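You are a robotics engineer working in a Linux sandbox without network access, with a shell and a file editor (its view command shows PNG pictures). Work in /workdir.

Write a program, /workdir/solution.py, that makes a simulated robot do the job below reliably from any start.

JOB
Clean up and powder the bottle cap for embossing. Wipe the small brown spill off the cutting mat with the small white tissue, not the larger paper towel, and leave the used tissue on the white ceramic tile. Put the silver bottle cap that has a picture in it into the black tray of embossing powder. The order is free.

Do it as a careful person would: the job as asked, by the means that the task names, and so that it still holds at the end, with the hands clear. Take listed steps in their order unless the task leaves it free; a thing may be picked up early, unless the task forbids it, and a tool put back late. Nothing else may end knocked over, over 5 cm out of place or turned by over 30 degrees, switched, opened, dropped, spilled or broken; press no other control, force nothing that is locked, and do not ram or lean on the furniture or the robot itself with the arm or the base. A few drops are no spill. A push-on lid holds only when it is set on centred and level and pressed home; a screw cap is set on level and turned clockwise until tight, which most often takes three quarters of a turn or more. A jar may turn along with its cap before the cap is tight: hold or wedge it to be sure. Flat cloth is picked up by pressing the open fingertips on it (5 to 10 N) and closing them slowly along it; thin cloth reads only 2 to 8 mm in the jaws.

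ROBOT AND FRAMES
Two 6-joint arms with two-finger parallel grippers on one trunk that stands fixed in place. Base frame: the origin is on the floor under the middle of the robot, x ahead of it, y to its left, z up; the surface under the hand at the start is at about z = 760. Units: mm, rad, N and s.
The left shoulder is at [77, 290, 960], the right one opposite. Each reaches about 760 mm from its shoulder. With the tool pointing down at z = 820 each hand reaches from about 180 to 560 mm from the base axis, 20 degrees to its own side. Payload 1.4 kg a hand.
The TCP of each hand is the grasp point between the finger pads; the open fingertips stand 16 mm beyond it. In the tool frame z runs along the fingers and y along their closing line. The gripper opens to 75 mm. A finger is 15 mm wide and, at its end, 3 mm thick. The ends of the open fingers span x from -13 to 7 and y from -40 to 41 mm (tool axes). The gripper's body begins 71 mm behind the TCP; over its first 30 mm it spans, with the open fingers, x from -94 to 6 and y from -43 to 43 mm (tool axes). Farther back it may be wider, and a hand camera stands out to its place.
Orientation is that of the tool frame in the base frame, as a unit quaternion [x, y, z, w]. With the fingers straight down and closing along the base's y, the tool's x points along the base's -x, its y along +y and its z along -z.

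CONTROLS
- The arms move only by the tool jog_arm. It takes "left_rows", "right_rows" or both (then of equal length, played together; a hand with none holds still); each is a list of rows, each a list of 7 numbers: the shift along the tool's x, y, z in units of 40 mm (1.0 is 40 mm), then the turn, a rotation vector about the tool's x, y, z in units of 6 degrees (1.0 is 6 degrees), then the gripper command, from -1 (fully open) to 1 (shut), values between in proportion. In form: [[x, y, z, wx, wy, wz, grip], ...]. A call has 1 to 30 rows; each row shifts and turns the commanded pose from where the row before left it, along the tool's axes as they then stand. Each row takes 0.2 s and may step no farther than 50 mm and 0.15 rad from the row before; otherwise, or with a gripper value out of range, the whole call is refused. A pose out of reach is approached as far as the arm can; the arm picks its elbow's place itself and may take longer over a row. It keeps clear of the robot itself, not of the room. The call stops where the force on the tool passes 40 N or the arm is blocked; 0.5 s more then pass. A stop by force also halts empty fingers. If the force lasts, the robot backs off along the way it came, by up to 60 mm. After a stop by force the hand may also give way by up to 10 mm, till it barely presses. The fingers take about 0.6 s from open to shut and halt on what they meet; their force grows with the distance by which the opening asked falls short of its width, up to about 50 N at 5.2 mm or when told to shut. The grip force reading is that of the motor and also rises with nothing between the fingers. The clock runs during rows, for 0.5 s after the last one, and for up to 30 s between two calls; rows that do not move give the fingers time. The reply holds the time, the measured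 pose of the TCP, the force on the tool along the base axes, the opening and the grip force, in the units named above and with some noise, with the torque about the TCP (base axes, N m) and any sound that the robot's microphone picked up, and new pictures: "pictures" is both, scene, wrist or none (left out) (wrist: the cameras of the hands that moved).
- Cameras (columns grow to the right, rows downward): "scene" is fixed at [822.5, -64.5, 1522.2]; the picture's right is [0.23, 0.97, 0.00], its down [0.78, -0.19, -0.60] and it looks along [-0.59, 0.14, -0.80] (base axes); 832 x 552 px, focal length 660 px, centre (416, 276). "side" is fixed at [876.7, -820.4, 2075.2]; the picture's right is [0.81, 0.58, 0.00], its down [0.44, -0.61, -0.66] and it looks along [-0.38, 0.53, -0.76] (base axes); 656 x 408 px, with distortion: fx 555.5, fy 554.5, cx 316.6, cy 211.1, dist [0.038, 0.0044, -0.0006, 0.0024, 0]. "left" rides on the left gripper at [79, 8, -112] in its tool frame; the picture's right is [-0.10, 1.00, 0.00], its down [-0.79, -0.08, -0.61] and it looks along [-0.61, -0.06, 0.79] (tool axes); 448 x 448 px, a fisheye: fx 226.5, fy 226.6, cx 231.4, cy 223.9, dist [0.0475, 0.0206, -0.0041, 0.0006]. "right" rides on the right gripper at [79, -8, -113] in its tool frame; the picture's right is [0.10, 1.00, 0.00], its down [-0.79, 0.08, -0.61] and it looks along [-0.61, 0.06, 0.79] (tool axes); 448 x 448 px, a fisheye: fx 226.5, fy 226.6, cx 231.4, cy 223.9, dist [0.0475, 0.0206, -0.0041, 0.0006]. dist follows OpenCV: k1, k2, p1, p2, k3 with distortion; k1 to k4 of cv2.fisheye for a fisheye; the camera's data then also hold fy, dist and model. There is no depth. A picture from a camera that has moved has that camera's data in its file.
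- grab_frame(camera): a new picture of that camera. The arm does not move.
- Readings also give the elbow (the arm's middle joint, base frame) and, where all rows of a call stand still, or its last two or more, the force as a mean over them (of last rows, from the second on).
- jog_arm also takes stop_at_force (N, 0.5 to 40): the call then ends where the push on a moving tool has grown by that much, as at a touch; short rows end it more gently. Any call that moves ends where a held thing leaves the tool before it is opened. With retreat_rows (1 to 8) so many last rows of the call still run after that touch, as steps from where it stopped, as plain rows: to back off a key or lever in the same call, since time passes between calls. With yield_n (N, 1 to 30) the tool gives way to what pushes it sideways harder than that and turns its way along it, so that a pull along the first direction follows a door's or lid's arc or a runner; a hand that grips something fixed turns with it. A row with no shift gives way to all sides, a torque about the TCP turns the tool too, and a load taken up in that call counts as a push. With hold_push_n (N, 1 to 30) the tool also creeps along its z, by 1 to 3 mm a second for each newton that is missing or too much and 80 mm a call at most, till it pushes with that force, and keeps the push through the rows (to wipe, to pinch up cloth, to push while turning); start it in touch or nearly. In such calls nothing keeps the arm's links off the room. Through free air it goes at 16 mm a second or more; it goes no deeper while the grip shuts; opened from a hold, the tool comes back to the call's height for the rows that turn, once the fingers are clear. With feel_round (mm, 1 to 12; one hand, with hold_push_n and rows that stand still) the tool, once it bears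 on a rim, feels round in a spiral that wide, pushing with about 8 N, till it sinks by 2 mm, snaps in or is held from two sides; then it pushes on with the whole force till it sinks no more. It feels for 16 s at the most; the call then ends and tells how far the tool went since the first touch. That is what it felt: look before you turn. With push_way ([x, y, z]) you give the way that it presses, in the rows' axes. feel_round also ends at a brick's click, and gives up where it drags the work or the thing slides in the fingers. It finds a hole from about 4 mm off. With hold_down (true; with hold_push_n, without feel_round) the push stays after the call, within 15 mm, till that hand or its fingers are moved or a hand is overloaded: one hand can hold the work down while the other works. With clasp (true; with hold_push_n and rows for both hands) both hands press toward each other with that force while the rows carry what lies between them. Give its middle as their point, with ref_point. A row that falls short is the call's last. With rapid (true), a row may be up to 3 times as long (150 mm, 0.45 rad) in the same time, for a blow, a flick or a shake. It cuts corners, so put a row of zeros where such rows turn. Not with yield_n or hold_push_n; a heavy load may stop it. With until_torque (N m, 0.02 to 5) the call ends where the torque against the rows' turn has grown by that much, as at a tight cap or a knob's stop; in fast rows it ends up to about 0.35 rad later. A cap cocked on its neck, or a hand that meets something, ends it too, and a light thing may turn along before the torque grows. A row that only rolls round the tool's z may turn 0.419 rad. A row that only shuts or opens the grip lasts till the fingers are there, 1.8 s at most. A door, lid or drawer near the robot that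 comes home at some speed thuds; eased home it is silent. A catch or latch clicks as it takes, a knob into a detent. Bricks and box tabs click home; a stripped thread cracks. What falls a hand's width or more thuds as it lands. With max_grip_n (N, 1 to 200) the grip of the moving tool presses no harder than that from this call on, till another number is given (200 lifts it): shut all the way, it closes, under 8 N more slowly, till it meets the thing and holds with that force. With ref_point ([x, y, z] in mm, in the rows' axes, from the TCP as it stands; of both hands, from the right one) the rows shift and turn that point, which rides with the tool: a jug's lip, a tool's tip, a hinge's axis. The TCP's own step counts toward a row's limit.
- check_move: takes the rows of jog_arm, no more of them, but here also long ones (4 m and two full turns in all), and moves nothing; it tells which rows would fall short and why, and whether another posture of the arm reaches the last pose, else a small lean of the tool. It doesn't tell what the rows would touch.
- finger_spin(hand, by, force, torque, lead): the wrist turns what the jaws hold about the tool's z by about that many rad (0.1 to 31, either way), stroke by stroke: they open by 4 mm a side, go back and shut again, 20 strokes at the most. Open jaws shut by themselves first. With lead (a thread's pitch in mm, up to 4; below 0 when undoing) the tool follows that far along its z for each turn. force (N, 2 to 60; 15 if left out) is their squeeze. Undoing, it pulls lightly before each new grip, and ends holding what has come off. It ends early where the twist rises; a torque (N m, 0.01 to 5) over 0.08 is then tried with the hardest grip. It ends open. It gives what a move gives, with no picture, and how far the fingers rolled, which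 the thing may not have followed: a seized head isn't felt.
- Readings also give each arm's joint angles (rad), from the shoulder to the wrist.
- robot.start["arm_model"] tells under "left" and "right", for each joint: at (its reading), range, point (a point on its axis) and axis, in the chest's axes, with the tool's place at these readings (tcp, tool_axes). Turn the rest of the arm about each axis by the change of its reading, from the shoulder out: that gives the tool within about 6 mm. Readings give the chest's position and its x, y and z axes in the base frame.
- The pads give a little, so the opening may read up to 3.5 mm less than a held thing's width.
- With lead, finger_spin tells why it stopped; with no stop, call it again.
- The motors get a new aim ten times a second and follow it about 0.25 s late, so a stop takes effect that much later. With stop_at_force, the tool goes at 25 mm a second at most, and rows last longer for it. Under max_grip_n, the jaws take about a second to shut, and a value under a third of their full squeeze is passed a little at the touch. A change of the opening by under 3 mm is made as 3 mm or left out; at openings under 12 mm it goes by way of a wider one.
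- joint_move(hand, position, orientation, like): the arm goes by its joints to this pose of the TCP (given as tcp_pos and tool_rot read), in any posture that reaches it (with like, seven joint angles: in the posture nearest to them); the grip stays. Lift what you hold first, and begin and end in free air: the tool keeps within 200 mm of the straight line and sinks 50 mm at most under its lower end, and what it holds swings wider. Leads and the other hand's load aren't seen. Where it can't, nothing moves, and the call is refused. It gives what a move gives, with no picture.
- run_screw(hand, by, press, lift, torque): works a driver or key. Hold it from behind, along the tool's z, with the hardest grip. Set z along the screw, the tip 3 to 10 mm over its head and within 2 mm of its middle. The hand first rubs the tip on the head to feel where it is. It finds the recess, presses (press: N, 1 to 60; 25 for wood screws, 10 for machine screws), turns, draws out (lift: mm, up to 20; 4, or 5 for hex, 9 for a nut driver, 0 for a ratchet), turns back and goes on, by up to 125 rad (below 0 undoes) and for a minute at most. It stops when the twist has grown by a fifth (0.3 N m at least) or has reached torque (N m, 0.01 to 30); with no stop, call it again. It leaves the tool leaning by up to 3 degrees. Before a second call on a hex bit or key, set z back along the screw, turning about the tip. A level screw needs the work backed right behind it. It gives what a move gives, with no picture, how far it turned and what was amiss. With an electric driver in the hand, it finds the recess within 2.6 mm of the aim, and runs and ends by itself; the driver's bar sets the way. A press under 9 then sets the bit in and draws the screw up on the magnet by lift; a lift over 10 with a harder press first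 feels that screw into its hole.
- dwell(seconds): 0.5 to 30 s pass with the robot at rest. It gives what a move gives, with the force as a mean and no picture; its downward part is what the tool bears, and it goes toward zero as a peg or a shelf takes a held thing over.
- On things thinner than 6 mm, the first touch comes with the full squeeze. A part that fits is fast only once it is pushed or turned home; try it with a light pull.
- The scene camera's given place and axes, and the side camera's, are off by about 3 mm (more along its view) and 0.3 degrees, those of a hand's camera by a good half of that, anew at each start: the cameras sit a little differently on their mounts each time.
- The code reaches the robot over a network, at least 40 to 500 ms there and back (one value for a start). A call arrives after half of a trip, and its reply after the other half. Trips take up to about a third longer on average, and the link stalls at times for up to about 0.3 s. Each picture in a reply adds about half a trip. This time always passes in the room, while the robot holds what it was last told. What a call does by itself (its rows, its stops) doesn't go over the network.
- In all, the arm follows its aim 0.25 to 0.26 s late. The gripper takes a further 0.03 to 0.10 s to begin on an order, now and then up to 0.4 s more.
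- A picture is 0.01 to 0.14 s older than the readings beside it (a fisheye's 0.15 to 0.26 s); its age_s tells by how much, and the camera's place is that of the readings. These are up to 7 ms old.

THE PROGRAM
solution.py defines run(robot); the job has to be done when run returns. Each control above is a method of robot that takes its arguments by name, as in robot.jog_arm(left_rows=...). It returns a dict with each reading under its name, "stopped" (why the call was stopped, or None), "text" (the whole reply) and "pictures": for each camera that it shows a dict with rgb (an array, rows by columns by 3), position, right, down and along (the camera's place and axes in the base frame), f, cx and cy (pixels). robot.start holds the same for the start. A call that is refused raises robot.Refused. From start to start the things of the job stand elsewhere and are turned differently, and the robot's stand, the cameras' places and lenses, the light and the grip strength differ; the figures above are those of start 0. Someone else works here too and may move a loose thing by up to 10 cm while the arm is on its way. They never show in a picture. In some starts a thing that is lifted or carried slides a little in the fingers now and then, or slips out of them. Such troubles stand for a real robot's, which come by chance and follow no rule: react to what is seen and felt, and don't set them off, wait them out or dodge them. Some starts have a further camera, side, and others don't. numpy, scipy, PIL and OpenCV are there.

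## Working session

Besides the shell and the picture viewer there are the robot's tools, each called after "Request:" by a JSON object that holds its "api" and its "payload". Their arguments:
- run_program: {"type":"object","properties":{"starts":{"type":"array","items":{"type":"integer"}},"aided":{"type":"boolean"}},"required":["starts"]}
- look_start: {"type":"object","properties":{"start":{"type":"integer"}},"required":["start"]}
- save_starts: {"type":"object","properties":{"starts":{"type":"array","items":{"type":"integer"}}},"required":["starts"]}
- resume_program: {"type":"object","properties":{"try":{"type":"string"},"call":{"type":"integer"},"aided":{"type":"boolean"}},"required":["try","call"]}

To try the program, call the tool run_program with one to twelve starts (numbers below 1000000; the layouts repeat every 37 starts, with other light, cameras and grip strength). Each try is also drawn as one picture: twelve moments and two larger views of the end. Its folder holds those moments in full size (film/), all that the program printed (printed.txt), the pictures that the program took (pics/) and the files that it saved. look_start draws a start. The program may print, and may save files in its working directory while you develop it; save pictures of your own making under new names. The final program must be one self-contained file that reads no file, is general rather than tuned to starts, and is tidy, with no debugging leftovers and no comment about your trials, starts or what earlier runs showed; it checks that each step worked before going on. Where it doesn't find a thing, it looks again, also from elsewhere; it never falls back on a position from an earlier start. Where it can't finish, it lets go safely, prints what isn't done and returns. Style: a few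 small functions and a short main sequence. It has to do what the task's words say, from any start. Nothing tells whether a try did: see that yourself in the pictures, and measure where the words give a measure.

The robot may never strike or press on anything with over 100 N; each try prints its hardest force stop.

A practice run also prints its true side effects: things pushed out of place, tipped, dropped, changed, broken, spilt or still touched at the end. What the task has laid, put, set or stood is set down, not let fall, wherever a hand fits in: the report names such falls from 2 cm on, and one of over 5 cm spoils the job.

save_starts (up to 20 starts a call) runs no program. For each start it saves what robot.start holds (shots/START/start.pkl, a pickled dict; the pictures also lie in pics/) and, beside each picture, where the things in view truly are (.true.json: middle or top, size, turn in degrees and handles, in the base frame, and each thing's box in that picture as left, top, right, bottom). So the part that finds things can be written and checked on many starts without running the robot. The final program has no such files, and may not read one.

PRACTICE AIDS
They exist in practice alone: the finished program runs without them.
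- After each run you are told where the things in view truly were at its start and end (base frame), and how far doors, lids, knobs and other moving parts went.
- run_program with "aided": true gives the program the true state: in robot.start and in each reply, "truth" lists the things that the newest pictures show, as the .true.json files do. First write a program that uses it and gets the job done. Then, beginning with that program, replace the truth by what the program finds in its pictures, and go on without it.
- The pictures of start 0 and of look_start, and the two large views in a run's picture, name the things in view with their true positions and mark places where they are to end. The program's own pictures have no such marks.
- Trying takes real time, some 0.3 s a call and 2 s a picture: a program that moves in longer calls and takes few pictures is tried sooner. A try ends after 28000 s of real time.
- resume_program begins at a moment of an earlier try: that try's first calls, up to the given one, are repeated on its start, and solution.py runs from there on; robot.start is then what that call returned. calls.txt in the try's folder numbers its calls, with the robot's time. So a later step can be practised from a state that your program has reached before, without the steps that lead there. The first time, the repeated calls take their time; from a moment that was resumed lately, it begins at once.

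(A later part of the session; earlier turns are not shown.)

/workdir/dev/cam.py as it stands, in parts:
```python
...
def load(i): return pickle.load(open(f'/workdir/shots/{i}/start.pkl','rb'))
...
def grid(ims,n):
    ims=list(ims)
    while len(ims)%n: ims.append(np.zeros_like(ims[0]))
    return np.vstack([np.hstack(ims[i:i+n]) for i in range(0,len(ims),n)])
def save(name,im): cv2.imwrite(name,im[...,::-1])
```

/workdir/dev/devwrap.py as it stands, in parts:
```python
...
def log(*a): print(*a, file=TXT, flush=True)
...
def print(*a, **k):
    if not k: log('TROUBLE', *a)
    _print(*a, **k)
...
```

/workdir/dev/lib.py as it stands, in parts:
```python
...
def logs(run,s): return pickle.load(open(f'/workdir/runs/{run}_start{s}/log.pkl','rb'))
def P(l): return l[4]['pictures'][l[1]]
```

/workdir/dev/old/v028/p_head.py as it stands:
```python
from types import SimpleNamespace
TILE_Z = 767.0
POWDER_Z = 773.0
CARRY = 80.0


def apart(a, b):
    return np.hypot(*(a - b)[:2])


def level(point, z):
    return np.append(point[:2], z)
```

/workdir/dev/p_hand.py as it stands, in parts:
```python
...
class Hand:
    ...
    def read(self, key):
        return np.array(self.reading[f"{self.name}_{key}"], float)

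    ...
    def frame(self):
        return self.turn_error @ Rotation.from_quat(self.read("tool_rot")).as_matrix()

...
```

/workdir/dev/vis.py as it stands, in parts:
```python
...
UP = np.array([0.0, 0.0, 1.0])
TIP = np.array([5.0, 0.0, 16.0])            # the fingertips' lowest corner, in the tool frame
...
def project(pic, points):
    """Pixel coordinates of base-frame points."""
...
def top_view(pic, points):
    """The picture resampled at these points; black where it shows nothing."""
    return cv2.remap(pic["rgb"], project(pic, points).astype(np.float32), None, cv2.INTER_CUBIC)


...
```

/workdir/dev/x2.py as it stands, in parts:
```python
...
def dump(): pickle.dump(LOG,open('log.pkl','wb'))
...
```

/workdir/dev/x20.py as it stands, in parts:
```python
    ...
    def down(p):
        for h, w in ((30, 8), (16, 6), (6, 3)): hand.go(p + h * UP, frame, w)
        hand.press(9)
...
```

```bash
cd /workdir/dev; cat > gl2.py <<'E'
import glob,re,sys,numpy as np
rows=[]
lo=int(sys.argv[1]) if len(sys.argv)>1 else 36
for d in sorted(glob.glob('../runs/*_start*')):
    if int(d[8:11])<lo: continue
    try: T=open(d+'/log.txt').read().split('\n')
    except Exception: continue
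    idx=[i for i,l in enumerate(T) if l.startswith('target cap')]
    for n,i in enumerate(idx):
        m=re.match(r'target cap \[([^]]*)\] lead (\S+) lean (\S+)',T[i])
        if not m: continue
        at=np.array(m[1].split(),float); res='ok'
        end=idx[n+1] if n+1<len(idx) else len(T)
        gaps=[re.search(r'gap (\S+) (\S+)',l).groups() for l in T[i+1:i+3] if ' gap ' in l]
        tip=np.array(re.findall(r'\[([^]]*)\]',T[i-1])[0].split(),float)
        tip2=np.array(re.findall(r'\[([^]]*)\]',T[i+2])[0].split(),float) if ' gap ' in T[i+2] else tip
        yaw=np.radians(float(re.findall(r'\[([^]]*)\]',T[i-1])[1].split()[0]))
        f=np.array([np.cos(yaw),np.sin(yaw)]); s=np.array([-f[1],f[0]])
        for j in range(i+1,end):
            if 'not in the fingers' in T[j]:
                res='LOST@%d %s'%(j-i-1,T[j-1].split()[1])
                nx=[l for l in T[j:] if l.startswith('found cap')]
                if nx:
                    q=np.array(re.search(r'\[([^]]*)\]',nx[0])[1].split(),float)
                    t=np.array(re.findall(r'\[([^]]*)\]',T[j-1])[0].split(),float)
                    if j-i-1<=3: t=at
                    res+=' %+.0f %+.0f'%((q-t)[:2]@f,(q-t)[:2]@s)
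                break
        rows.append((float(m[2]),int(m[3]),d[8:].replace('_start',':'),T[i-1].split()[0],(at-tip2)[:2]@f,(at-tip)[:2]@s,tip[2],[g[0] for g in gaps],res))
rows.sort(key=lambda r:r[4])
for r in rows: print('%5.1f lean %d %-8s %s lead2 %4.1f side %4.1f z %.1f'%r[:7],' '.join(r[7]),r[8])
E
python gl2.py
```

```text
 -1.3 lean 21 065:126  l lead2 -4.0 side  1.4 z 766.9 0.0 0.0 LOST@2 powder_ca/pick -22 -4
  0.6 lean 21 045:21   l lead2 -2.6 side  1.0 z 763.7 0.0 LOST@3 powder_ca/pick -22 +0
 -0.1 lean 21 065:130  r lead2 -2.4 side -0.8 z 764.0 31.6 16.2 LOST@2 powder_ca/pick -21 +3
 -0.0 lean 28 045:21   l lead2 -2.2 side  0.2 z 763.4 0.0 LOST@3 powder_ca/pick -52 -6
  1.2 lean 21 055:114  l lead2 -1.8 side -0.2 z 760.8 31.5 31.2 ok
 -0.1 lean 21 055:116  r lead2 -1.5 side  0.3 z 764.1 31.4 31.2 ok
 -1.1 lean 39 069:205  l lead2 -1.5 side -0.6 z 761.9 31.5 31.2 ok
  0.3 lean 21 043:26   r lead2 -1.3 side -1.5 z 762.3 32.4 ok
  0.7 lean 21 055:122  l lead2 -1.3 side  0.6 z 763.7 31.5 31.4 ok
  0.5 lean 21 055:123  l lead2 -1.1 side  1.1 z 763.6 31.9 31.3 ok
 -1.9 lean 49 069:204  r lead2 -0.9 side  1.3 z 765.5 39.0 38.7 ok
 -0.1 lean 22 065:129  l lead2 -0.7 side -0.4 z 764.4 31.6 31.2 ok
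  1.3 lean 31 065:131  l lead2 -0.5 side  1.0 z 762.6 32.6 32.2 LOST@10 put/set_down
 -0.4 lean 29 045:51   l lead2 -0.5 side  1.8 z 766.0 31.7 ok
  2.0 lean 30 069:202  l lead2 -0.4 side -0.2 z 764.9 31.3 31.0 ok
  1.2 lean 32 045:17   l lead2 -0.4 side -0.5 z 762.8 31.5 ok
  1.0 lean 21 055:111  l lead2 -0.2 side  0.6 z 763.8 31.5 31.2 ok
  0.9 lean 21 065:127  l lead2 -0.1 side  1.3 z 762.3 31.8 31.8 ok
  1.3 lean 21 044:26   l lead2 -0.1 side  1.2 z 761.0 31.8 ok
  1.0 lean 21 069:207  r lead2 -0.1 side -0.3 z 765.5 32.5 32.1 ok
  0.0 lean 21 065:133  r lead2 -0.0 side  0.1 z 764.2 32.5 32.0 ok
  1.4 lean 21 055:121  r lead2  0.1 side  1.7 z 766.5 31.5 31.3 ok
  1.1 lean 21 065:125  l lead2  0.2 side  1.2 z 763.3 31.4 31.4 ok
  1.2 lean 36 045:36   l lead2  0.2 side -0.7 z 763.0 31.9 ok
  1.4 lean 21 055:119  l lead2  0.3 side -0.3 z 763.0 31.5 31.3 ok
  1.5 lean 21 055:112  l lead2  0.4 side  0.8 z 761.1 32.5 32.2 ok
  1.4 lean 21 045:2    l lead2  0.5 side  0.3 z 766.1 31.4 ok
  2.4 lean 21 044:26   r lead2  0.8 side -0.2 z 762.2 32.4 ok
  2.1 lean 23 045:51   r lead2  0.8 side  0.9 z 762.5 32.5 ok
  2.2 lean 35 069:210  l lead2  0.9 side  1.1 z 764.4 31.6 31.2 LOST@9 put/set_down +0 +10
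  1.6 lean 27 065:124  l lead2  0.9 side  0.4 z 760.7 31.9 31.4 ok
  1.3 lean 32 069:211  r lead2  0.9 side -0.9 z 764.3 31.8 31.8 ok
  1.5 lean 40 069:208  l lead2  1.0 side -0.1 z 764.1 32.0 31.7 ok
  1.8 lean 27 045:40   l lead2  1.1 side -0.0 z 761.2 31.7 ok
  1.1 lean 49 069:201  l lead2  1.2 side -0.2 z 763.2 31.5 31.1 ok
  3.3 lean 21 069:209  l lead2  1.2 side  0.9 z 761.7 31.8 31.8 LOST@5 put/travel
  1.1 lean 21 055:116  l lead2  1.2 side  0.7 z 762.9 32.3 31.9 ok
  2.2 lean 27 045:34   l lead2  1.3 side  1.0 z 760.4 32.1 ok
  3.3 lean 21 065:126  l lead2  1.3 side  0.6 z 766.8 38.9 29.1 ok
  2.4 lean 29 055:118  l lead2  1.5 side  0.4 z 759.7 31.7 31.3 ok
  3.3 lean 20 069:207  r lead2  1.5 side -0.6 z 764.5 32.3 31.9 ok
  2.7 lean 21 069:207  r lead2  1.5 side -1.1 z 764.3 31.5 31.4 ok
  1.8 lean 21 069:204  r lead2  1.5 side -0.3 z 763.6 32.3 32.0 LOST@3 powder_ca/pick -2 -1
  3.2 lean 21 065:130  r lead2  1.6 side -1.7 z 764.6 31.6 31.3 ok
  1.0 lean 43 069:201  r lead2  1.6 side -0.6 z 762.2 0.7 0.7 LOST@2 powder_ca/pick +18 +1
  3.4 lean 33 069:205  l lead2  1.8 side  0.0 z 761.4 29.2 28.8 LOST@3 powder_ca/pick +18 -1
  2.1 lean 40 055:115  r lead2  1.8 side -1.0 z 763.6 32.5 32.2 ok
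  2.6 lean 23 069:203  l lead2  1.8 side  0.4 z 764.0 31.7 31.5 LOST@5 put/travel +23 -3
  2.4 lean 20 069:203  l lead2  2.0 side  5.0 z 764.9 31.5 31.3 ok
  2.0 lean 43 065:127  r lead2  2.0 side -1.2 z 762.0 32.6 32.2 ok
  3.3 lean 21 045:21   l lead2  2.2 side  0.3 z 763.4 31.4 ok
  2.2 lean 27 045:29   r lead2  2.2 side -0.0 z 760.3 32.7 ok
  2.8 lean 39 065:134  l lead2  2.2 side -0.2 z 761.2 32.0 31.7 ok
  4.0 lean 21 069:204  r lead2  2.2 side  1.0 z 762.8 31.7 31.4 LOST@3 powder_ca/pick +134 -129
  2.1 lean 24 055:114  l lead2  2.2 side  0.5 z 761.8 31.7 31.1 LOST@5 put/travel +27 -18
  4.3 lean 27 069:206  l lead2  2.3 side  0.9 z 760.8 0.0 0.0 LOST@2 powder_ca/pick -84 +19
  3.2 lean 24 065:125  r lead2  2.4 side  0.7 z 762.1 31.7 31.4 ok
  5.0 lean 20 055:120  r lead2  2.4 side -0.3 z 761.3 39.8 31.5 ok
  3.7 lean 21 069:206  l lead2  2.8 side  0.2 z 760.5 31.9 31.7 ok
  4.4 lean 21 069:211  l lead2  3.0 side  0.1 z 761.5 31.5 31.1 LOST@4 pick/rise
  4.3 lean 21 069:200  l lead2  3.2 side  0.5 z 763.3 32.2 31.9 ok
  3.6 lean 45 065:154  l lead2  3.5 side -0.9 z 760.7 32.5 32.1 ok
  3.7 lean 21 069:210  l lead2  3.8 side -0.2 z 763.3 31.6 31.4 ok
```

```bash
cd /workdir/dev; cat lib.py; cat full.py; ls ../shots | tr '\n' ' '; grep -n "approach *look" ../runs/069_start20[15]/log.txt | cut -c1-200
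```

```text
exec(''.join(open('/workdir/dev/'+f).read() for f in ('vis.py','p_head.py','p_det.py')))
import pickle, glob
from cam import grid, save, truth, load
np.set_printoptions(precision=2,suppress=True,linewidth=200)
def logs(run,s): return pickle.load(open(f'/workdir/runs/{run}_start{s}/log.pkl','rb'))
def P(l): return l[4]['pictures'][l[1]]
from cam import *
import sys
ims=[]
for a in sys.argv[2:]:
    s,ks=a.split(':')
    L=pickle.load(open(f'../runs/{sys.argv[1]}_start{s}/log.pkl','rb'))
    for k in ks.split(','):
        tag,n,p,R,r=L[int(k)-1]
        im=r['pictures'][n]['rgb']
        im=cv2.resize(im,(416,276)) if n in('scene','side') else im[20:296,16:432].copy()
        cv2.putText(im,f'{s}:{k} {tag}',(3,18),0,0.5,(255,255,0),1); ims.append(im)
save('h.png',grid(ims,3))
0 1 10 11 12 13 14 15 16 17 18 19 2 20 21 22 23 24 25 26 27 28 29 3 30 31 32 33 34 35 36 4 5 6 7 8 9 ../runs/069_start201/log.txt:28:#9  r pick/approach       look at [ 614.5 -143.8  824.9] [15.9 27.8 -0.1] match 0.90 0.00 err [ 4.5 -3.  -1. ] [-2.2 -0.6  2.3]
../runs/069_start201/log.txt:30:#10 r pick/approach       look at [ 617.  -142.5  798.8] [16.  28.  -0.1] match 0.89 0.00 err [ 4.5 -3.  -1. ] [-2.2 -0.7  2.4]
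../runs/069_start201/log.txt:104:#24 r pick/approach       look at [619.7 -19.  819.6] [26.9 39.3 -0. ] match 0.77 0.00 err [ 4.4 -3.3 -1.4] [-2.6 -1.2  1.8]
../runs/069_start201/log.txt:106:#25 r pick/approach       look at [622.4 -17.1 798.1] [26.8 39.  -0. ] match 0.79 0.00 err [ 4.1 -2.6 -1.4] [-2.6 -1.2  1.9]
../runs/069_start201/log.txt:138:#30 l pick/approach       look at [639.2  -4.5 822. ] [-26.7  44.9  -1.3] match 0.75 0.00 err [2.5 2.1 0.2] [-1.4  0.4  1.4]
../runs/069_start201/log.txt:140:#31 l pick/approach       look at [639.8 -10.6 798.4] [-27.9  45.3  -0.2] match 0.74 0.00 err [2.5 1.9 0.2] [-1.3  0.4  1.4]
../runs/069_start205/log.txt:28:#9  r pick/approach       look at [616.7 -92.7 822.1] [21.  31.3 -0.2] match 0.94 0.00 err [ 2.4 -2.   0. ] [ 1.  -0.4 -1.3]
../runs/069_start205/log.txt:30:#10 r pick/approach       look at [616.5 -92.3 795.7] [20.9 31.2 -0.2] match 0.94 0.00 err [ 2.1 -1.8 -0.1] [ 0.9 -0.4 -1.3]
../runs/069_start205/log.txt:114:#25 l pick/approach       look at [590.   34.6 826. ] [-26.7  31.4   0.1] match 0.87 0.00 err [ 7.4 -7.5  2.5] [ 1.8 -2.3 -0.8]
../runs/069_start205/log.txt:116:#26 l pick/approach       look at [592.9  32.8 798. ] [-26.6  31.8   0.1] match 0.86 0.00 err [ 7.  -7.8  1.6] [ 1.8 -2.4 -0.8]
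../runs/069_start205/log.txt:144:#31 l pick/approach       look at [608.2  23.8 824.1] [-41.8  37.5   0.3] match 0.79 0.00 err [ 7.7 -8.8  5.3] [ 1.5 -3.3 -0.4]
../runs/069_start205/log.txt:146:#32 l pick/approach       look at [606.3  24.8 796.5] [-42.   36.6  -0.1] match 0.82 0.00 err [ 6.5 -8.1  1.6] [ 1.7 -2.6 -0.5]
```

```bash
cd /workdir/dev; cat > t64.py <<'E'
from lib import *
ims=[]
for run,s,k in (('069',201,25),('069',205,26),('065',126,None),('069',209,None)):
    L=logs(run,s)
    if k is None:
        k=[i for i,l in enumerate(L) if l[0]=='pick/approach'][3]+1
    tag,n,tip,R,r=L[k-1]; pic=P(L[k-1])
    im=cv2.resize(pic['rgb'],None,fx=4,fy=4,interpolation=cv2.INTER_CUBIC)
    tcp=tip-R@TIP
    for sy in (-1,1):
        for x in (-13,-7.5,0,5,7.5):
            for y in (22.5,):
                p=project(pic,tcp+R@[x,sy*y,16]); cv2.circle(im,tuple(np.int32((p+.5)*4)),2,(255,0,0) if x==5 else (0,255,255),-1)
    c=np.int32(project(pic,tip)*4)
    im=im[c[1]-200:c[1]+200,c[0]-300:c[0]+300].copy()
    cv2.putText(im,f'{s}:{k}',(3,18),0,0.6,(255,255,0),1); ims.append(im)
save('h.png',grid(ims,2))
E
python t64.py
```

```text
(no output)
```

View /workdir/dev/h.png

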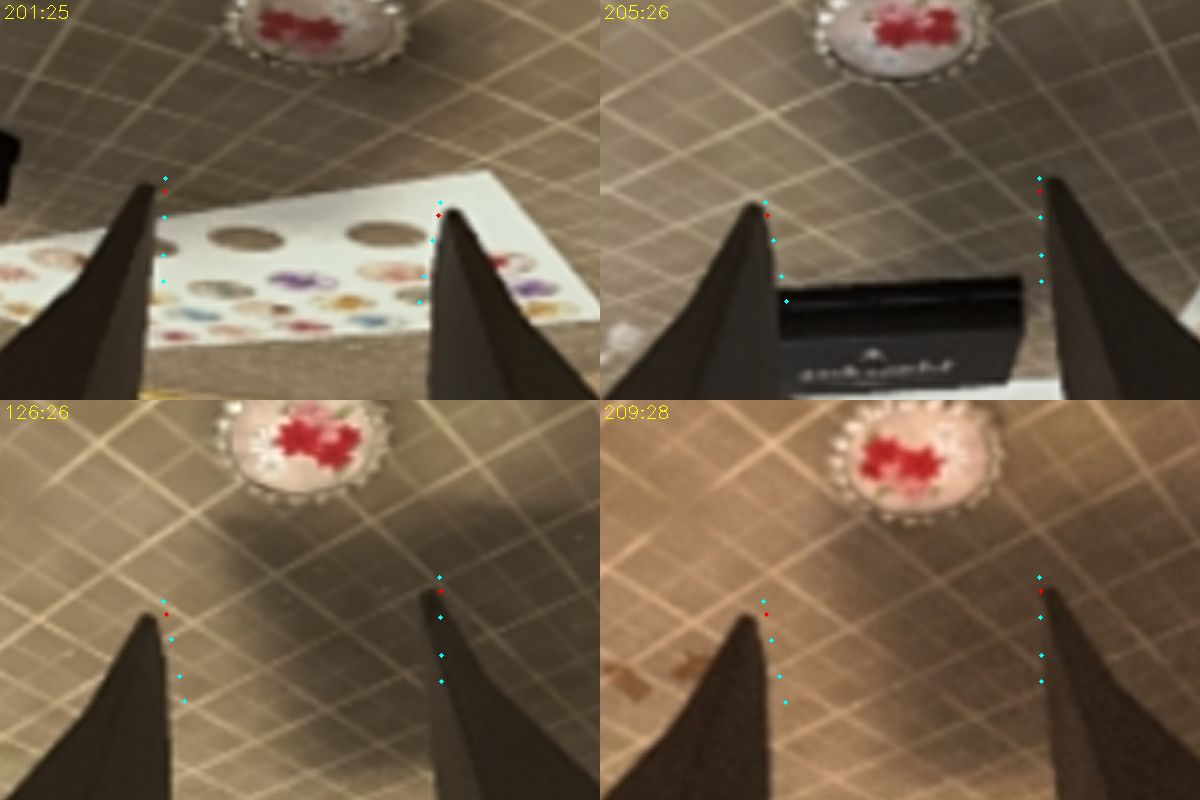

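```bash
cd /workdir/dev; cat > t65.py <<'E'
from lib import *
import re,sys
def apex(pic,p3,R):
    """top-most point of the dark finger near its predicted place, on a plane facing the camera"""
    ray=p3-pic['position']; ray/=np.linalg.norm(ray)
    side=R[:,1]-ray*(ray@R[:,1]); side/=np.linalg.norm(side); down=np.cross(ray,side)
    if down@pic['down']<0: down=-down
    s=np.arange(-32,33)/4
    pts=p3+s[:,None,None]*down+s[None,:,None]*side
    g=top_view(pic,pts).astype(np.float32).mean(-1)
    dark=np.percentile(g[-12:],8); light=np.median(g[:12])
    m=(g<(dark+light)/2).astype(np.uint8)
    n,lab=cv2.connectedComponents(m); k=np.bincount(lab[-1][lab[-1]>0]).argmax(); m=lab==k
    rows=np.where(m.sum(1)>=3)[0]; r=rows[0]
    c=np.where(m[r+6])[0].mean()
    return p3+(r-32)/4*down+(c-32)/4*side, light/dark, r
def calib(pic,tip,R,gap):
    o=pic['position']; A=[apex(pic,tip+sy*(gap/2+1.5)*R[:,1],R) for sy in (-1,1)]
    d=[(a[0]-o) for a in A]
    # scale each ray so both tips have the same x,z and y differs by gap+3
    M=np.stack([-d[0],d[1]],1); t=np.linalg.lstsq(M,(gap+3)*R[:,1],rcond=None)[0]
    mid=o+(t[0]*d[0]+t[1]*d[1])/2
    return R.T@(mid-tip),[a[1] for a in A],[a[2] for a in A]
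if __name__=='__main__':
  out=[]
  for d in sorted(glob.glob('../runs/*_start*')):
    if int(d[8:11]) not in (45,55,65,69): continue
    T=open(d+'/log.txt').read().split('\n'); L=pickle.load(open(d+'/log.pkl','rb'))
    for i,l in enumerate(T):
        if not l.startswith('target '): continue
        js=[j for j in range(i-1,max(i-16,0),-1) if T[j].startswith('#') and 'approach' in T[j]][:2]
        res=[]
        for j in js:
            k=int(T[j][1:4]); tag,n,tip,R,r=L[k-1]; gap=float(re.search(r'gap (\S+)',T[j-1])[1])
            try: res.append(calib(P(L[k-1]),tip,R,gap))
            except Exception as e: res.append((np.full(3,np.nan),[0,0],[0,0]))
        m=re.match(r'target (\w+) \[([^]]*)\] lead (\S+) lean (\S+)',l)
        if not m or len(res)<2: continue
        z=float(re.findall(r'\[([^]]*)\]',T[i-1])[0].split()[2])
        lost=[j-i-1 for j in range(i+1,min(i+6,len(T))) if 'not in the fingers' in T[j]]
        e=R@res[0][0]; f=np.cross(R[:,1],UP)
        out.append((d[8:],n,m[1],float(m[3]),int(m[4]),z,res[0][0],res[1][0],e@f,e[2],lost,res[0][1],gap))
  pickle.dump(out,open('t65.pkl','wb'))
  for o in out:
    if o[0][:3] in ('065','069'): print(o[0][4:],o[1][0],o[2][:3],'lead %.1f lean %d z %.1f'%o[3:6],o[6].round(1),o[7].round(1),'-> lead %.1f z %.1f'%(o[3]-o[8],o[5]+o[9]),o[10] or '')
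E
python t65.py
```

```text
start124 r tis lead 0.3 lean 21 z 764.0 [ 1.8 -1.  -2.1] [-28.2   6.7  51. ] -> lead 2.7 z 765.4 
start124 l cap lead 1.6 lean 27 z 760.7 [-0.4 -0.1 -2.5] [ 0.  -0.3 -2.2] -> lead 2.2 z 763.1 
start125 r tis lead 1.3 lean 30 z 763.5 [-21.8   5.7  37.3] [nan nan nan] -> lead -35.8 z 741.4 
start125 r cap lead 3.2 lean 24 z 762.1 [ 3.5 -1.7 -2.4] [ 2.9 -1.6 -1.8] -> lead 7.3 z 763.0 
start125 l cap lead 1.1 lean 21 z 763.3 [ 5.6 -0.  -2.8] [ 7.2 -0.3 -1. ] -> lead 7.3 z 764.0 
start126 r tis lead 1.2 lean 21 z 762.4 [ 22.4  -4.3 -33. ] [-8.7  5.1 25.1] -> lead 33.5 z 785.6 
start126 l cap lead -1.3 lean 21 z 766.9 [-1.5 -2.8  3.1] [-1.9 -2.8  3.3] -> lead -3.8 z 764.5 [2]
start126 l cap lead 3.3 lean 21 z 766.8 [-1.9 -2.4  2.9] [-2.1 -2.7  4.2] -> lead 0.5 z 764.8 
start127 r tis lead -0.0 lean 29 z 763.5 [-30.2   6.7  53.9] [nan nan nan] -> lead -51.7 z 729.7 
start127 r cap lead 2.0 lean 43 z 762.0 [ 0.8 -1.2 -1.7] [-0.4 -0.3 -0.3] -> lead 3.7 z 762.8 
start127 l cap lead 0.9 lean 21 z 762.3 [ 1.5 -0.3 -1.4] [ 1.6 -0.5 -1.3] -> lead 2.8 z 763.1 
start129 r tis lead 1.4 lean 28 z 764.9 [-15.9   4.2  27.8] [nan nan nan] -> lead -24.7 z 746.3 
start129 l cap lead -0.1 lean 22 z 764.4 [ 3.4  1.4 -1.5] [ 3.7  2.2 -1.7] -> lead 3.6 z 764.6 
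start130 r tis lead 0.3 lean 21 z 764.9 [ 29.5  -2.4 -40.7] [-60.6   6.5 135.4] -> lead 41.9 z 793.1 
start130 r cap lead -0.1 lean 21 z 764.0 [1.2 0.2 0.2] [ 11.2  -3.9 -16.8] -> lead 1.0 z 763.4 [2]
start130 r cap lead 3.2 lean 21 z 764.6 [-2.5 -1.1 11.1] [0.7 0.5 0.8] -> lead -3.0 z 755.1 
start131 r tis lead 0.6 lean 33 z 764.5 [ 10.7  -1.5 -17.7] [nan nan nan] -> lead 18.6 z 774.6 
start131 l cap lead 1.3 lean 31 z 762.6 [ 1.5 -1.8 -1.9] [ 2.  -1.3 -1.6] -> lead 3.6 z 763.5 
start133 r tis lead 0.3 lean 22 z 761.7 [ 15.2  -6.  -19.1] [-47.3   5.  101.4] -> lead 21.0 z 774.5 
start133 r cap lead 0.0 lean 21 z 764.2 [ 1.   0.8 -1.7] [ 15.9  -0.6 -20.4] -> lead 1.6 z 765.5 
start134 r tis lead 0.7 lean 21 z 762.4 [ 11.7  -1.3 -15. ] [-12.5   4.   30.1] -> lead 16.8 z 772.5 
start134 l cap lead 2.8 lean 39 z 761.2 [0.8 0.6 3. ] [nan nan nan] -> lead 1.9 z 758.3 
start154 r tis lead 0.9 lean 27 z 764.3 [ 5.1 -2.3 -2.7] [nan nan nan] -> lead 6.6 z 764.7 
start154 l cap lead 3.6 lean 45 z 760.7 [nan nan nan] [  3.7  -1.4 -12.1] -> lead nan z nan 
start200 r tis lead 3.2 lean 21 z 763.2 [  6.9   0.3 -15.3] [-18.4   2.2  44.3] -> lead 15.1 z 775.0 
start200 l cap lead 4.3 lean 21 z 763.3 [ 4.1 -3.2 -1.9] [ 3.1 -2.5 -2.4] -> lead 8.8 z 763.5 
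start201 r tis lead 2.4 lean 30 z 761.6 [-31.3   6.4  56.6] [nan nan nan] -> lead -51.7 z 726.1 
start201 r cap lead 1.0 lean 43 z 762.2 [ 4.1 -0.6 -5.2] [ 4.4 -0.2 -5. ] -> lead 7.5 z 763.6 [2]
start201 l cap lead 1.1 lean 49 z 763.2 [nan nan nan] [ 6.  -2.6 -7.9] -> lead nan z nan 
start202 r tis lead -0.3 lean 22 z 764.2 [ 17.9  -5.7 -24. ] [nan nan nan] -> lead 24.9 z 780.4 
start202 l cap lead 2.0 lean 30 z 764.9 [-5.7 -3.4  7.1] [nan nan nan] -> lead -6.6 z 761.7 
start203 r tis lead 1.7 lean 27 z 764.1 [-13.6   5.3  22.9] [nan nan nan] -> lead -20.1 z 748.7 
start203 l cap lead 2.6 lean 23 z 764.0 [ 5.1  0.8 -2.3] [ 4.6  1.4 -3.1] -> lead 8.2 z 764.2 
start203 l cap lead 2.4 lean 20 z 764.9 [-7.  -4.  18.4] [nan nan nan] -> lead -10.6 z 750.1 
start204 r tis lead 1.8 lean 21 z 763.8 [ 17.1  -4.6 -18.5] [-36.5   6.3  82.1] -> lead 24.3 z 775.3 
start204 r cap lead 1.8 lean 21 z 763.6 [ 5.1 -2.8 -1.2] [-1.5 -0.4  4.1] -> lead 7.0 z 763.0 [3]
start204 r cap lead 4.0 lean 21 z 762.8 [ 0.9 -4.6  8.8] [-1.8  0.1  8.4] -> lead 1.9 z 754.2 [3]
start204 r cap lead -1.9 lean 49 z 765.5 [ 5.7 -3.7  1.6] [ 2.  -4.1  8.7] -> lead 1.4 z 760.6 
start205 r tis lead 2.1 lean 34 z 761.4 [-21.2   5.1  38.7] [nan nan nan] -> lead -36.1 z 739.4 
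start205 l cap lead 3.4 lean 33 z 761.4 [ 5.9  0.4 -6.1] [ 5.5  0.4 -5.5] -> lead 11.6 z 763.6 [3]
start205 l cap lead -1.1 lean 39 z 761.9 [-4.9 -3.3  6.1] [nan nan nan] -> lead -8.7 z 760.0 
start206 r tis lead 0.8 lean 23 z 763.3 [-16.4   5.1  27.3] [-30.   2.  67.] -> lead -24.7 z 744.2 
start206 l cap lead 4.3 lean 27 z 760.8 [ 1.4 -0.  -3.6] [ 0.9  0.2 -0.6] -> lead 7.3 z 763.3 [2]
start206 l cap lead 3.7 lean 21 z 760.5 [ 1.  -0.2 -3.9] [ 0.8  0.1 -3.5] -> lead 6.0 z 763.8 
start207 r tis lead 1.8 lean 22 z 765.2 [ 15.2  -5.8 -14.8] [-18.8   3.8  47.3] -> lead 21.1 z 774.0 
start207 r cap lead 3.3 lean 20 z 764.5 [ 4.5 -0.5 -0.6] [ 18.6  -0.1 -22.5] -> lead 7.7 z 763.5 
start207 r cap lead 2.7 lean 21 z 764.3 [-1.2 -2.3 13.7] [-4.   2.2  7.3] -> lead -3.1 z 751.8 
start207 r cap lead 1.0 lean 21 z 765.5 [ 5.3 -0.9 -0.8] [ 12.    0.7 -10.2] -> lead 6.3 z 764.5 
start208 r tis lead 1.2 lean 22 z 767.4 [ 15.3  -5.8 -16.4] [-13.7   4.7  37.8] -> lead 21.2 z 777.7 
start208 l cap lead 1.5 lean 40 z 764.1 [0.4 0.6 5.5] [nan nan nan] -> lead -1.2 z 759.3 
start209 r tis lead 1.4 lean 22 z 762.8 [-7.9 -1.  22.8] [nan nan nan] -> lead -13.8 z 744.1 
start209 l cap lead 3.3 lean 21 z 761.7 [ 2.2 -0.7 -3.1] [ 2.5 -0.5 -3.3] -> lead 6.4 z 763.8 
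start210 r tis lead -4.0 lean 40 z 767.5 [nan nan nan] [nan nan nan] -> lead nan z nan 
start210 l cap lead 2.2 lean 35 z 764.4 [ 5.5 -0.8 -3.7] [ 8.2 -1.  -5.4] -> lead 8.8 z 764.6 
start210 l cap lead 3.7 lean 21 z 763.3 [-7.9 -4.2 25.3] [nan nan nan] -> lead -12.3 z 742.2 
start211 r tis lead 1.2 lean 27 z 765.1 [-14.7   5.7  23.3] [nan nan nan] -> lead -22.4 z 750.9 
start211 r cap lead 1.3 lean 32 z 764.3 [ 7.6 -0.7 -8.6] [nan nan nan] -> lead 12.2 z 767.9 
start211 l cap lead 4.4 lean 21 z 761.5 [ 4.3 -1.6 -3.7] [ 4.3 -1.3 -3.7] -> lead 9.7 z 763.4 [4]
```

```bash
cd /workdir/dev; cat cam.py | head -40; cat > t66.py <<'E'
from lib import *
ims=[]
for s in range(0,37,2):
    st=pickle.load(open(f'../shots/{s}/start.pkl','rb'))
    for n in ('left','right'):
        pic=st['pictures'][n]; R=Rotation.from_quat(st[n+'_tool_rot']).as_matrix(); tcp=np.array(st[n+'_tcp_pos'])
        for sy in (-1,1):
            p=project(pic,tcp+R@[7,sy*39,15]); c=np.int32(np.round(p))
            im=cv2.resize(pic['rgb'][c[1]-14:c[1]+22,c[0]-18:c[0]+18],None,fx=3,fy=3,interpolation=cv2.INTER_CUBIC)
            cv2.circle(im,(55,43),1,(255,0,0),-1); ims.append(im)
save('h.png',grid(ims,12))
E
python t66.py
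```

```text
import cv2, numpy as np, pickle, json, glob
def project(pic, P):
    d=np.asarray(P,float)-pic['position']
    x,y,z=d@pic['right'],d@pic['down'],d@pic['along']
    k=pic.get('dist'); fy=pic.get('fy',pic['f'])
    if pic.get('model')=='fisheye':
        r=np.hypot(x,y)+1e-9; t=np.arctan2(r,z); t2=t*t
        s=t*(1+t2*(k[0]+t2*(k[1]+t2*(k[2]+t2*k[3]))))/r
        u,v=x*s,y*s
    else:
        z=np.maximum(z,1e-3); u,v=x/z,y/z
        if k is not None:
            r2=u*u+v*v; s=1+r2*(k[0]+r2*(k[1]+r2*k[4]))
            u,v=u*s+2*k[2]*u*v+k[3]*(r2+2*u*u), v*s+k[2]*(r2+2*v*v)+2*k[3]*u*v
    return np.stack([pic['cx']+pic['f']*u,pic['cy']+fy*v],-1)
def top(pic,x0,x1,y0,y1,z=762,s=1.0):
    X,Y=np.meshgrid(np.arange(x0,x1,1/s),np.arange(y0,y1,1/s),indexing='ij')
    uv=project(pic,np.stack([X,Y,np.full_like(X,z)],-1)).astype(np.float32)
    return cv2.remap(pic['rgb'],uv[...,0],uv[...,1],cv2.INTER_CUBIC)
def load(i): return pickle.load(open(f'/workdir/shots/{i}/start.pkl','rb'))
def truth(i):
    T={}
    for f in glob.glob(f'/workdir/shots/{i}/pics/*.true.json'):
        for t in json.load(open(f))['things']:
            if 'centre' in t: T[t['name']]=t
    return T
def grid(ims,n):
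    ims=list(ims)
    while len(ims)%n: ims.append(np.zeros_like(ims[0]))
    return np.vstack([np.hstack(ims[i:i+n]) for i in range(0,len(ims),n)])
def save(name,im): cv2.imwrite(name,im[...,::-1])
```

View /workdir/dev/h.png

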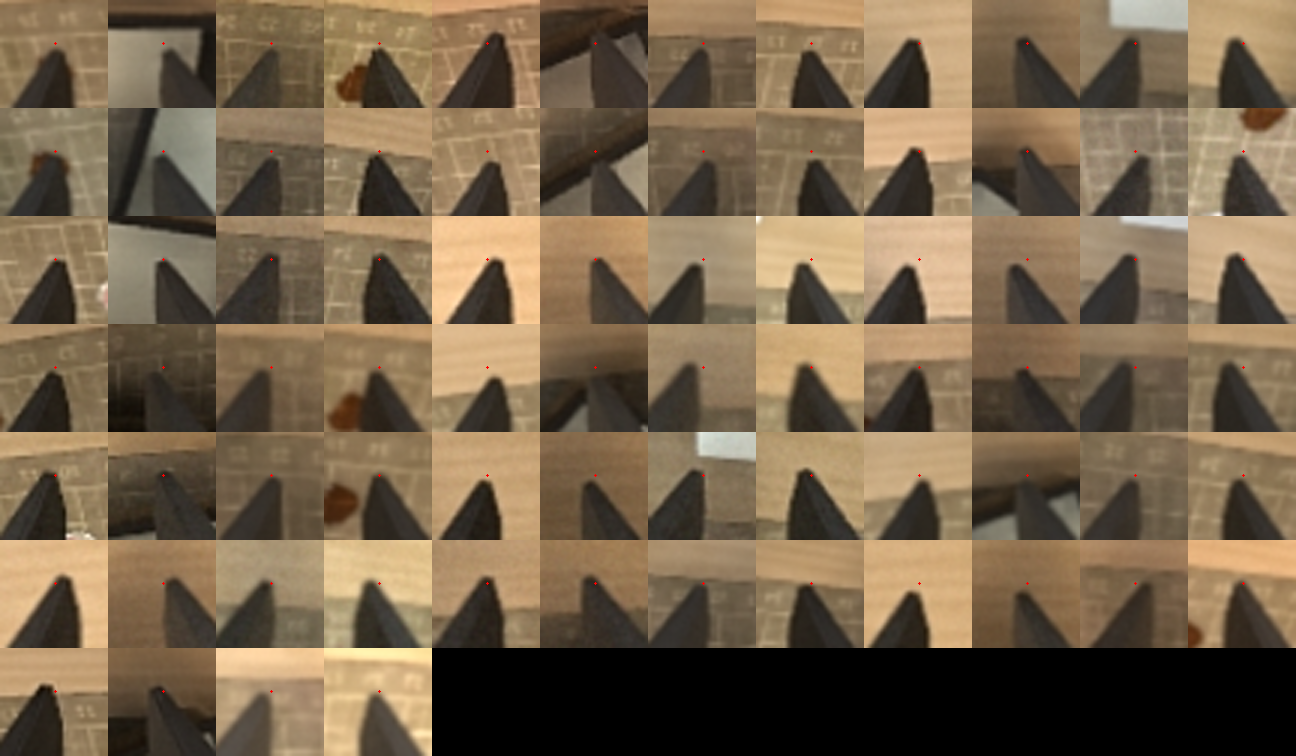

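```bash
cd /workdir/dev; ls ../runs/069_start205/pics | head -8; cat > t67.py <<'E'
from lib import *
def view(pic,tcp,R,sign):
    z,y=np.mgrid[26:-8:-0.25,24:58:0.25]
    return np.log(top_view(pic,tcp+np.stack([7+0*y,sign*y,z],-1)@R.T).astype(np.float32).mean(-1)+8)
V={}
for s in range(37):
    st=pickle.load(open(f'../shots/{s}/start.pkl','rb'))
    for n in ('left','right'):
        pic=st['pictures'][n]; R=Rotation.from_quat(st[n+'_tool_rot']).as_matrix(); tcp=np.array(st[n+'_tcp_pos'])
        for sy in (-1,1): V.setdefault((n,sy),[]).append(view(pic,tcp,R,sy))
ims=[]
for k,vs in V.items():
    T=np.mean(vs,0)[24:-24,24:-24]
    for it in range(4):
        cr=[]
        for v in vs:
            sc=cv2.matchTemplate(v,T,cv2.TM_CCOEFF_NORMED); r,c=np.unravel_index(sc.argmax(),sc.shape)
            if sc.max()>0.8: x=v[r:r+T.shape[0],c:c+T.shape[1]]; cr.append((x-x.mean())/x.std())
        T=np.mean(cr,0)
    lo,hi=np.percentile(T,[10,70]); m=T<(lo+hi)/2
    print(k,len(cr),[(20-r/4,30+np.where(m[r])[0][0]/4,30+np.where(m[r])[0][-1]/4) for r in range(0,88,4) if m[r].any()][:22:2])
    ims.append(cv2.cvtColor(cv2.resize(np.uint8(np.clip(T*60+128,0,255)),None,fx=3,fy=3),cv2.COLOR_GRAY2RGB))
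save('h.png',grid(ims,4))
E
python t67.py
```

```text
000_left.json
000_left.png
000_right.json
000_right.png
000_scene.json
000_scene.png
000_side.json
000_side.png
('left', -1) 36 [(14.0, np.float64(38.75), np.float64(40.0)), (12.0, np.float64(37.0), np.float64(40.5)), (10.0, np.float64(36.25), np.float64(40.75)), (8.0, np.float64(35.5), np.float64(41.25)), (6.0, np.float64(34.75), np.float64(41.5)), (4.0, np.float64(34.0), np.float64(41.75)), (2.0, np.float64(33.25), np.float64(42.25)), (0.0, np.float64(32.75), np.float64(42.5))]
('left', 1) 15 [(15.0, np.float64(38.0), np.float64(38.5)), (13.0, np.float64(36.25), np.float64(39.25)), (11.0, np.float64(35.75), np.float64(39.75)), (9.0, np.float64(35.25), np.float64(40.25)), (7.0, np.float64(34.75), np.float64(40.5)), (5.0, np.float64(34.25), np.float64(41.0)), (3.0, np.float64(33.75), np.float64(41.25)), (1.0, np.float64(33.25), np.float64(41.75)), (-1.0, np.float64(32.75), np.float64(42.0))]
('right', -1) 37 [(15.0, np.float64(39.0), np.float64(40.25)), (13.0, np.float64(37.5), np.float64(40.75)), (11.0, np.float64(37.0), np.float64(41.25)), (9.0, np.float64(36.5), np.float64(41.5)), (7.0, np.float64(36.0), np.float64(41.75)), (5.0, np.float64(35.5), np.float64(42.25)), (3.0, np.float64(35.0), np.float64(42.5)), (1.0, np.float64(34.5), np.float64(43.0)), (-1.0, np.float64(34.0), np.float64(43.25))]
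('right', 1) 37 [(14.0, np.float64(37.0), np.float64(38.5)), (12.0, np.float64(35.5), np.float64(39.0)), (10.0, np.float64(34.75), np.float64(39.5)), (8.0, np.float64(34.0), np.float64(39.75)), (6.0, np.float64(33.5), np.float64(40.25)), (4.0, np.float64(32.75), np.float64(40.5)), (2.0, np.float64(32.0), np.float64(40.75)), (0.0, np.float64(31.25), np.float64(41.25))]
```

View /workdir/dev/h.png

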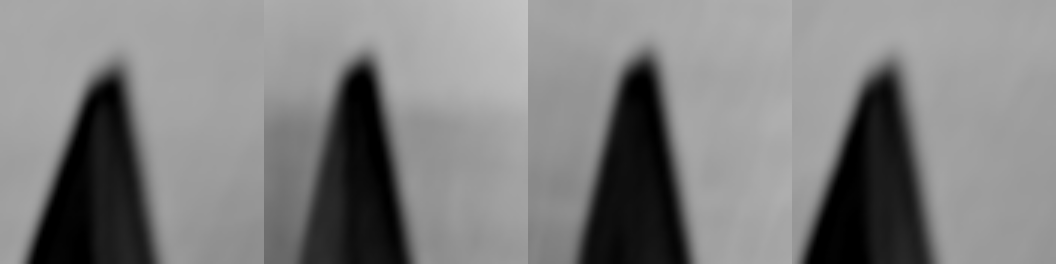

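```bash
cd /workdir/dev; cat ../runs/069_start205/pics/000_left.json | head -c 900; echo; cat > t68.py <<'E'
from lib import *
import re,json
def wedge_scores(pic, tcp, frame):
    z, y = np.mgrid[-4:28:0.25, 24:54:0.25]
    wedge = (33.2 + 0.31 * z < y) & (y < 43 - 0.19 * z) & (z < 15)
    views = [top_view(pic, tcp + np.stack([0 * y + 7, sign * y, z], -1) @ frame.T).mean(-1) for sign in (-1, 1)]
    return np.array([cv2.matchTemplate(np.float32(-np.log(view + 8)), np.float32(wedge[32:-32, 28:-28]), cv2.TM_CCOEFF_NORMED) for view in views])
def tips(scores, eye):
    (z0, y0), (z1, y1) = (np.array(np.unravel_index(s.argmax(), s.shape)) / 4 - [8, 7] for s in scores)
    seen = np.array([7, (y1 - y0) / 2, 15 + (z0 + z1) / 2])
    return eye + (seen - eye) * 78 / (78 + y0 + y1)
if __name__=='__main__':
  out=[]
  for d in sorted(glob.glob('../runs/*_start*')):
    if int(d[8:11]) not in (45,55,65,69): continue
    T=open(d+'/log.txt').read().split('\n'); L=pickle.load(open(d+'/log.pkl','rb'))
    S={'left':[],'right':[]}; eye={}; gap={'l':75,'r':75}
    for i,l in enumerate(T):
        if ' gap ' in l: gap[l.split()[0]]=float(re.search(r'gap (\S+)',l)[1])
        if l.startswith('#') and gap[l[4]]>74:
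            k=int(l[1:4]); tag,n,tip,R,r=L[k-1]; pic=P(L[k-1]); tcp=tip-R@TIP
            S[n].append(wedge_scores(pic,tcp,R)); eye[n]=R.T@(pic['position']-tcp)
        m=re.match(r'target (\w+) \[([^]]*)\] lead (\S+) lean (\S+)',l)
        if not m: continue
        n={'l':'left','r':'right'}[T[i-1].split()[0]]
        if not S[n]: continue
        z=float(re.findall(r'\[([^]]*)\]',T[i-1])[0].split()[2]); lean=np.radians(float(m[4]))
        e=tips(sum(S[n]),eye[n])-TIP; each=np.array([tips(s,eye[n])-TIP for s in S[n]])
        lost=[j-i-1 for j in range(i+1,min(i+12,len(T))) if 'not in the fingers' in T[j]]
        dl=-e[0]*np.cos(lean)+e[2]*np.sin(lean); dz=-e[0]*np.sin(lean)-e[2]*np.cos(lean)
        out.append((d[8:],n,m[1],float(m[3]),int(m[4]),z,e,float(m[3])-dl,z+dz,lost,len(S[n]),each.std(0),(sum(S[n])/len(S[n])).max((1,2)),np.min([s.max((1,2)) for s in S[n]])))
  pickle.dump(out,open('t68.pkl','wb'))
  for what in ('cap','tissue'):
    O=[o for o in out if o[2]==what]
    print(what,len(O),'z before %.2f %.2f after %.2f %.2f'%(np.mean([o[5] for o in O]),np.std([o[5] for o in O]),np.mean([o[8] for o in O]),np.std([o[8] for o in O])))
  for n in ('left','right'): print(n,np.mean([o[6] for o in out if o[1]==n],0),np.std([o[6] for o in out if o[1]==n],0))
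  for o in sorted([o for o in out if o[2]=='cap'],key=lambda o:o[7]): print(o[0].replace('_start',':'),o[1][0],'lean %d'%o[4],'lead %.1f z %.1f'%o[7:9],o[10],'sd %.1f'%o[11].max(),'q %.2f %.2f'%(o[12].min(),o[13]),o[9] or '')
E
python t68.py
```

```text
{"position": [217.8, 156.6, 1106.5], "right": [0.0984, 0.9951, 0.0063], "down": [0.784, -0.0814, 0.6154], "along": [0.613, -0.0556, -0.7882], "f": 226.5, "cx": 231.4, "cy": 223.9, "fy": 226.6, "dist": [0.0475, 0.0206, -0.0041, 0.0006], "model": "fisheye", "age_s": 0.193}
cap 60 z before 763.12 1.72 after 764.13 4.29
tissue 42 z before 763.73 1.78 after 763.36 0.70
left [ 1.45  0.07 -2.9 ] [3.32 1.32 6.62]
right [ 1.23 -0.43 -0.02] [1.79 1.07 1.89]
045:21 l lean 28 lead -15.4 z 752.1 2 sd 8.6 q 0.52 0.49 [3]
045:21 l lean 21 lead -13.3 z 750.7 2 sd 8.6 q 0.52 0.49 [3]
045:21 l lean 21 lead -10.6 z 750.4 2 sd 8.6 q 0.52 0.49 
065:130 r lean 21 lead -1.9 z 762.5 3 sd 1.9 q 0.73 0.38 [2]
055:116 r lean 21 lead -1.3 z 762.6 3 sd 0.8 q 0.76 0.66 
065:126 l lean 21 lead -0.6 z 771.2 2 sd 1.5 q 0.37 0.41 [2]
069:211 r lean 32 lead -0.6 z 763.0 3 sd 0.6 q 0.81 0.79 
055:123 l lean 21 lead -0.3 z 761.9 2 sd 0.3 q 0.83 0.77 
065:133 r lean 21 lead 0.0 z 766.0 3 sd 4.2 q 0.65 0.38 
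065:127 r lean 43 lead 0.3 z 762.2 3 sd 2.4 q 0.77 0.72 
065:124 l lean 27 lead 1.1 z 762.8 1 sd 0.0 q 0.66 0.66 
065:129 l lean 22 lead 1.3 z 763.8 2 sd 3.4 q 0.57 0.42 
069:204 r lean 49 lead 1.3 z 762.7 3 sd 2.6 q 0.75 0.37 
065:131 l lean 31 lead 1.4 z 762.6 2 sd 0.4 q 0.79 0.76 [10]
065:130 r lean 21 lead 1.4 z 763.1 3 sd 1.9 q 0.73 0.38 
045:2 l lean 21 lead 1.6 z 761.7 2 sd 1.6 q 0.67 0.52 
045:17 l lean 32 lead 1.7 z 761.1 1 sd 0.0 q 0.84 0.84 
055:119 l lean 21 lead 1.8 z 764.6 2 sd 2.5 q 0.63 0.60 
055:121 r lean 21 lead 2.7 z 762.9 3 sd 1.4 q 0.67 0.66 
065:134 l lean 39 lead 3.3 z 763.2 1 sd 0.0 q 0.41 0.41 
055:122 l lean 21 lead 3.4 z 767.0 2 sd 5.8 q 0.51 0.36 
065:127 l lean 21 lead 3.4 z 765.8 3 sd 1.7 q 0.69 0.70 
069:207 r lean 21 lead 3.6 z 763.4 3 sd 6.5 q 0.68 0.40 
055:115 r lean 40 lead 3.6 z 762.6 3 sd 2.7 q 0.76 0.61 
055:111 l lean 21 lead 3.7 z 766.5 2 sd 5.8 q 0.31 0.30 
065:126 l lean 21 lead 4.0 z 771.1 2 sd 1.5 q 0.37 0.41 
045:29 r lean 27 lead 4.4 z 762.7 3 sd 5.4 q 0.72 0.37 
069:205 l lean 39 lead 4.5 z 762.0 2 sd 0.3 q 0.83 0.74 
045:36 l lean 36 lead 4.6 z 762.0 1 sd 0.0 q 0.78 0.78 
045:51 r lean 23 lead 4.7 z 762.4 3 sd 2.8 q 0.75 0.60 
069:201 r lean 43 lead 5.0 z 761.9 3 sd 0.5 q 0.81 0.74 [2]
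065:125 r lean 24 lead 5.2 z 762.3 3 sd 0.2 q 0.77 0.61 
069:207 r lean 21 lead 5.3 z 762.2 3 sd 6.5 q 0.68 0.40 
069:206 l lean 21 lead 5.6 z 765.6 2 sd 2.5 q 0.50 0.36 
069:207 r lean 20 lead 5.9 z 762.4 3 sd 6.5 q 0.68 0.40 
069:201 l lean 49 lead 6.0 z 764.2 2 sd 2.0 q 0.71 0.70 
069:204 r lean 21 lead 6.0 z 762.6 3 sd 2.6 q 0.75 0.37 [3]
069:209 l lean 21 lead 6.4 z 765.5 2 sd 3.8 q 0.67 0.49 [5]
055:112 l lean 21 lead 6.5 z 763.4 2 sd 2.0 q 0.64 0.49 
069:206 l lean 27 lead 6.7 z 765.7 2 sd 2.5 q 0.50 0.36 [2]
055:118 l lean 29 lead 6.7 z 761.9 1 sd 0.0 q 0.65 0.65 
065:154 l lean 45 lead 6.9 z 763.4 1 sd 0.0 q 0.49 0.49 
069:202 l lean 30 lead 7.0 z 765.5 1 sd 0.0 q 0.78 0.78 
055:116 l lean 21 lead 7.0 z 765.8 3 sd 6.6 q 0.54 0.46 
069:208 l lean 40 lead 7.2 z 766.7 1 sd 0.0 q 0.44 0.44 
069:203 l lean 20 lead 7.2 z 767.7 2 sd 1.7 q 0.54 0.48 
045:34 l lean 27 lead 7.4 z 765.6 1 sd 0.0 q 0.23 0.23 
069:203 l lean 23 lead 7.6 z 766.5 2 sd 1.7 q 0.54 0.48 [5]
069:204 r lean 21 lead 8.2 z 761.8 3 sd 2.6 q 0.75 0.37 [3]
069:211 l lean 21 lead 8.4 z 763.2 3 sd 5.1 q 0.56 0.45 [4]
055:120 r lean 20 lead 8.5 z 763.2 3 sd 1.6 q 0.70 0.37 
045:40 l lean 27 lead 8.8 z 767.1 2 sd 7.7 q 0.38 0.36 
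069:205 l lean 33 lead 8.9 z 762.1 2 sd 0.3 q 0.83 0.74 [3]
065:125 l lean 21 lead 9.1 z 768.8 3 sd 7.7 q 0.46 0.41 
069:210 l lean 21 lead 9.8 z 771.0 2 sd 2.6 q 0.37 0.34 
055:114 l lean 21 lead 9.8 z 768.5 2 sd 4.3 q 0.46 0.44 
045:51 l lean 29 lead 9.9 z 774.9 2 sd 1.3 q 0.40 0.34 
069:210 l lean 35 lead 10.0 z 770.4 2 sd 2.6 q 0.37 0.34 [9]
055:114 l lean 24 lead 11.1 z 769.0 2 sd 4.3 q 0.46 0.44 [5]
069:200 l lean 21 lead 11.8 z 772.2 2 sd 4.5 q 0.34 0.21 
```

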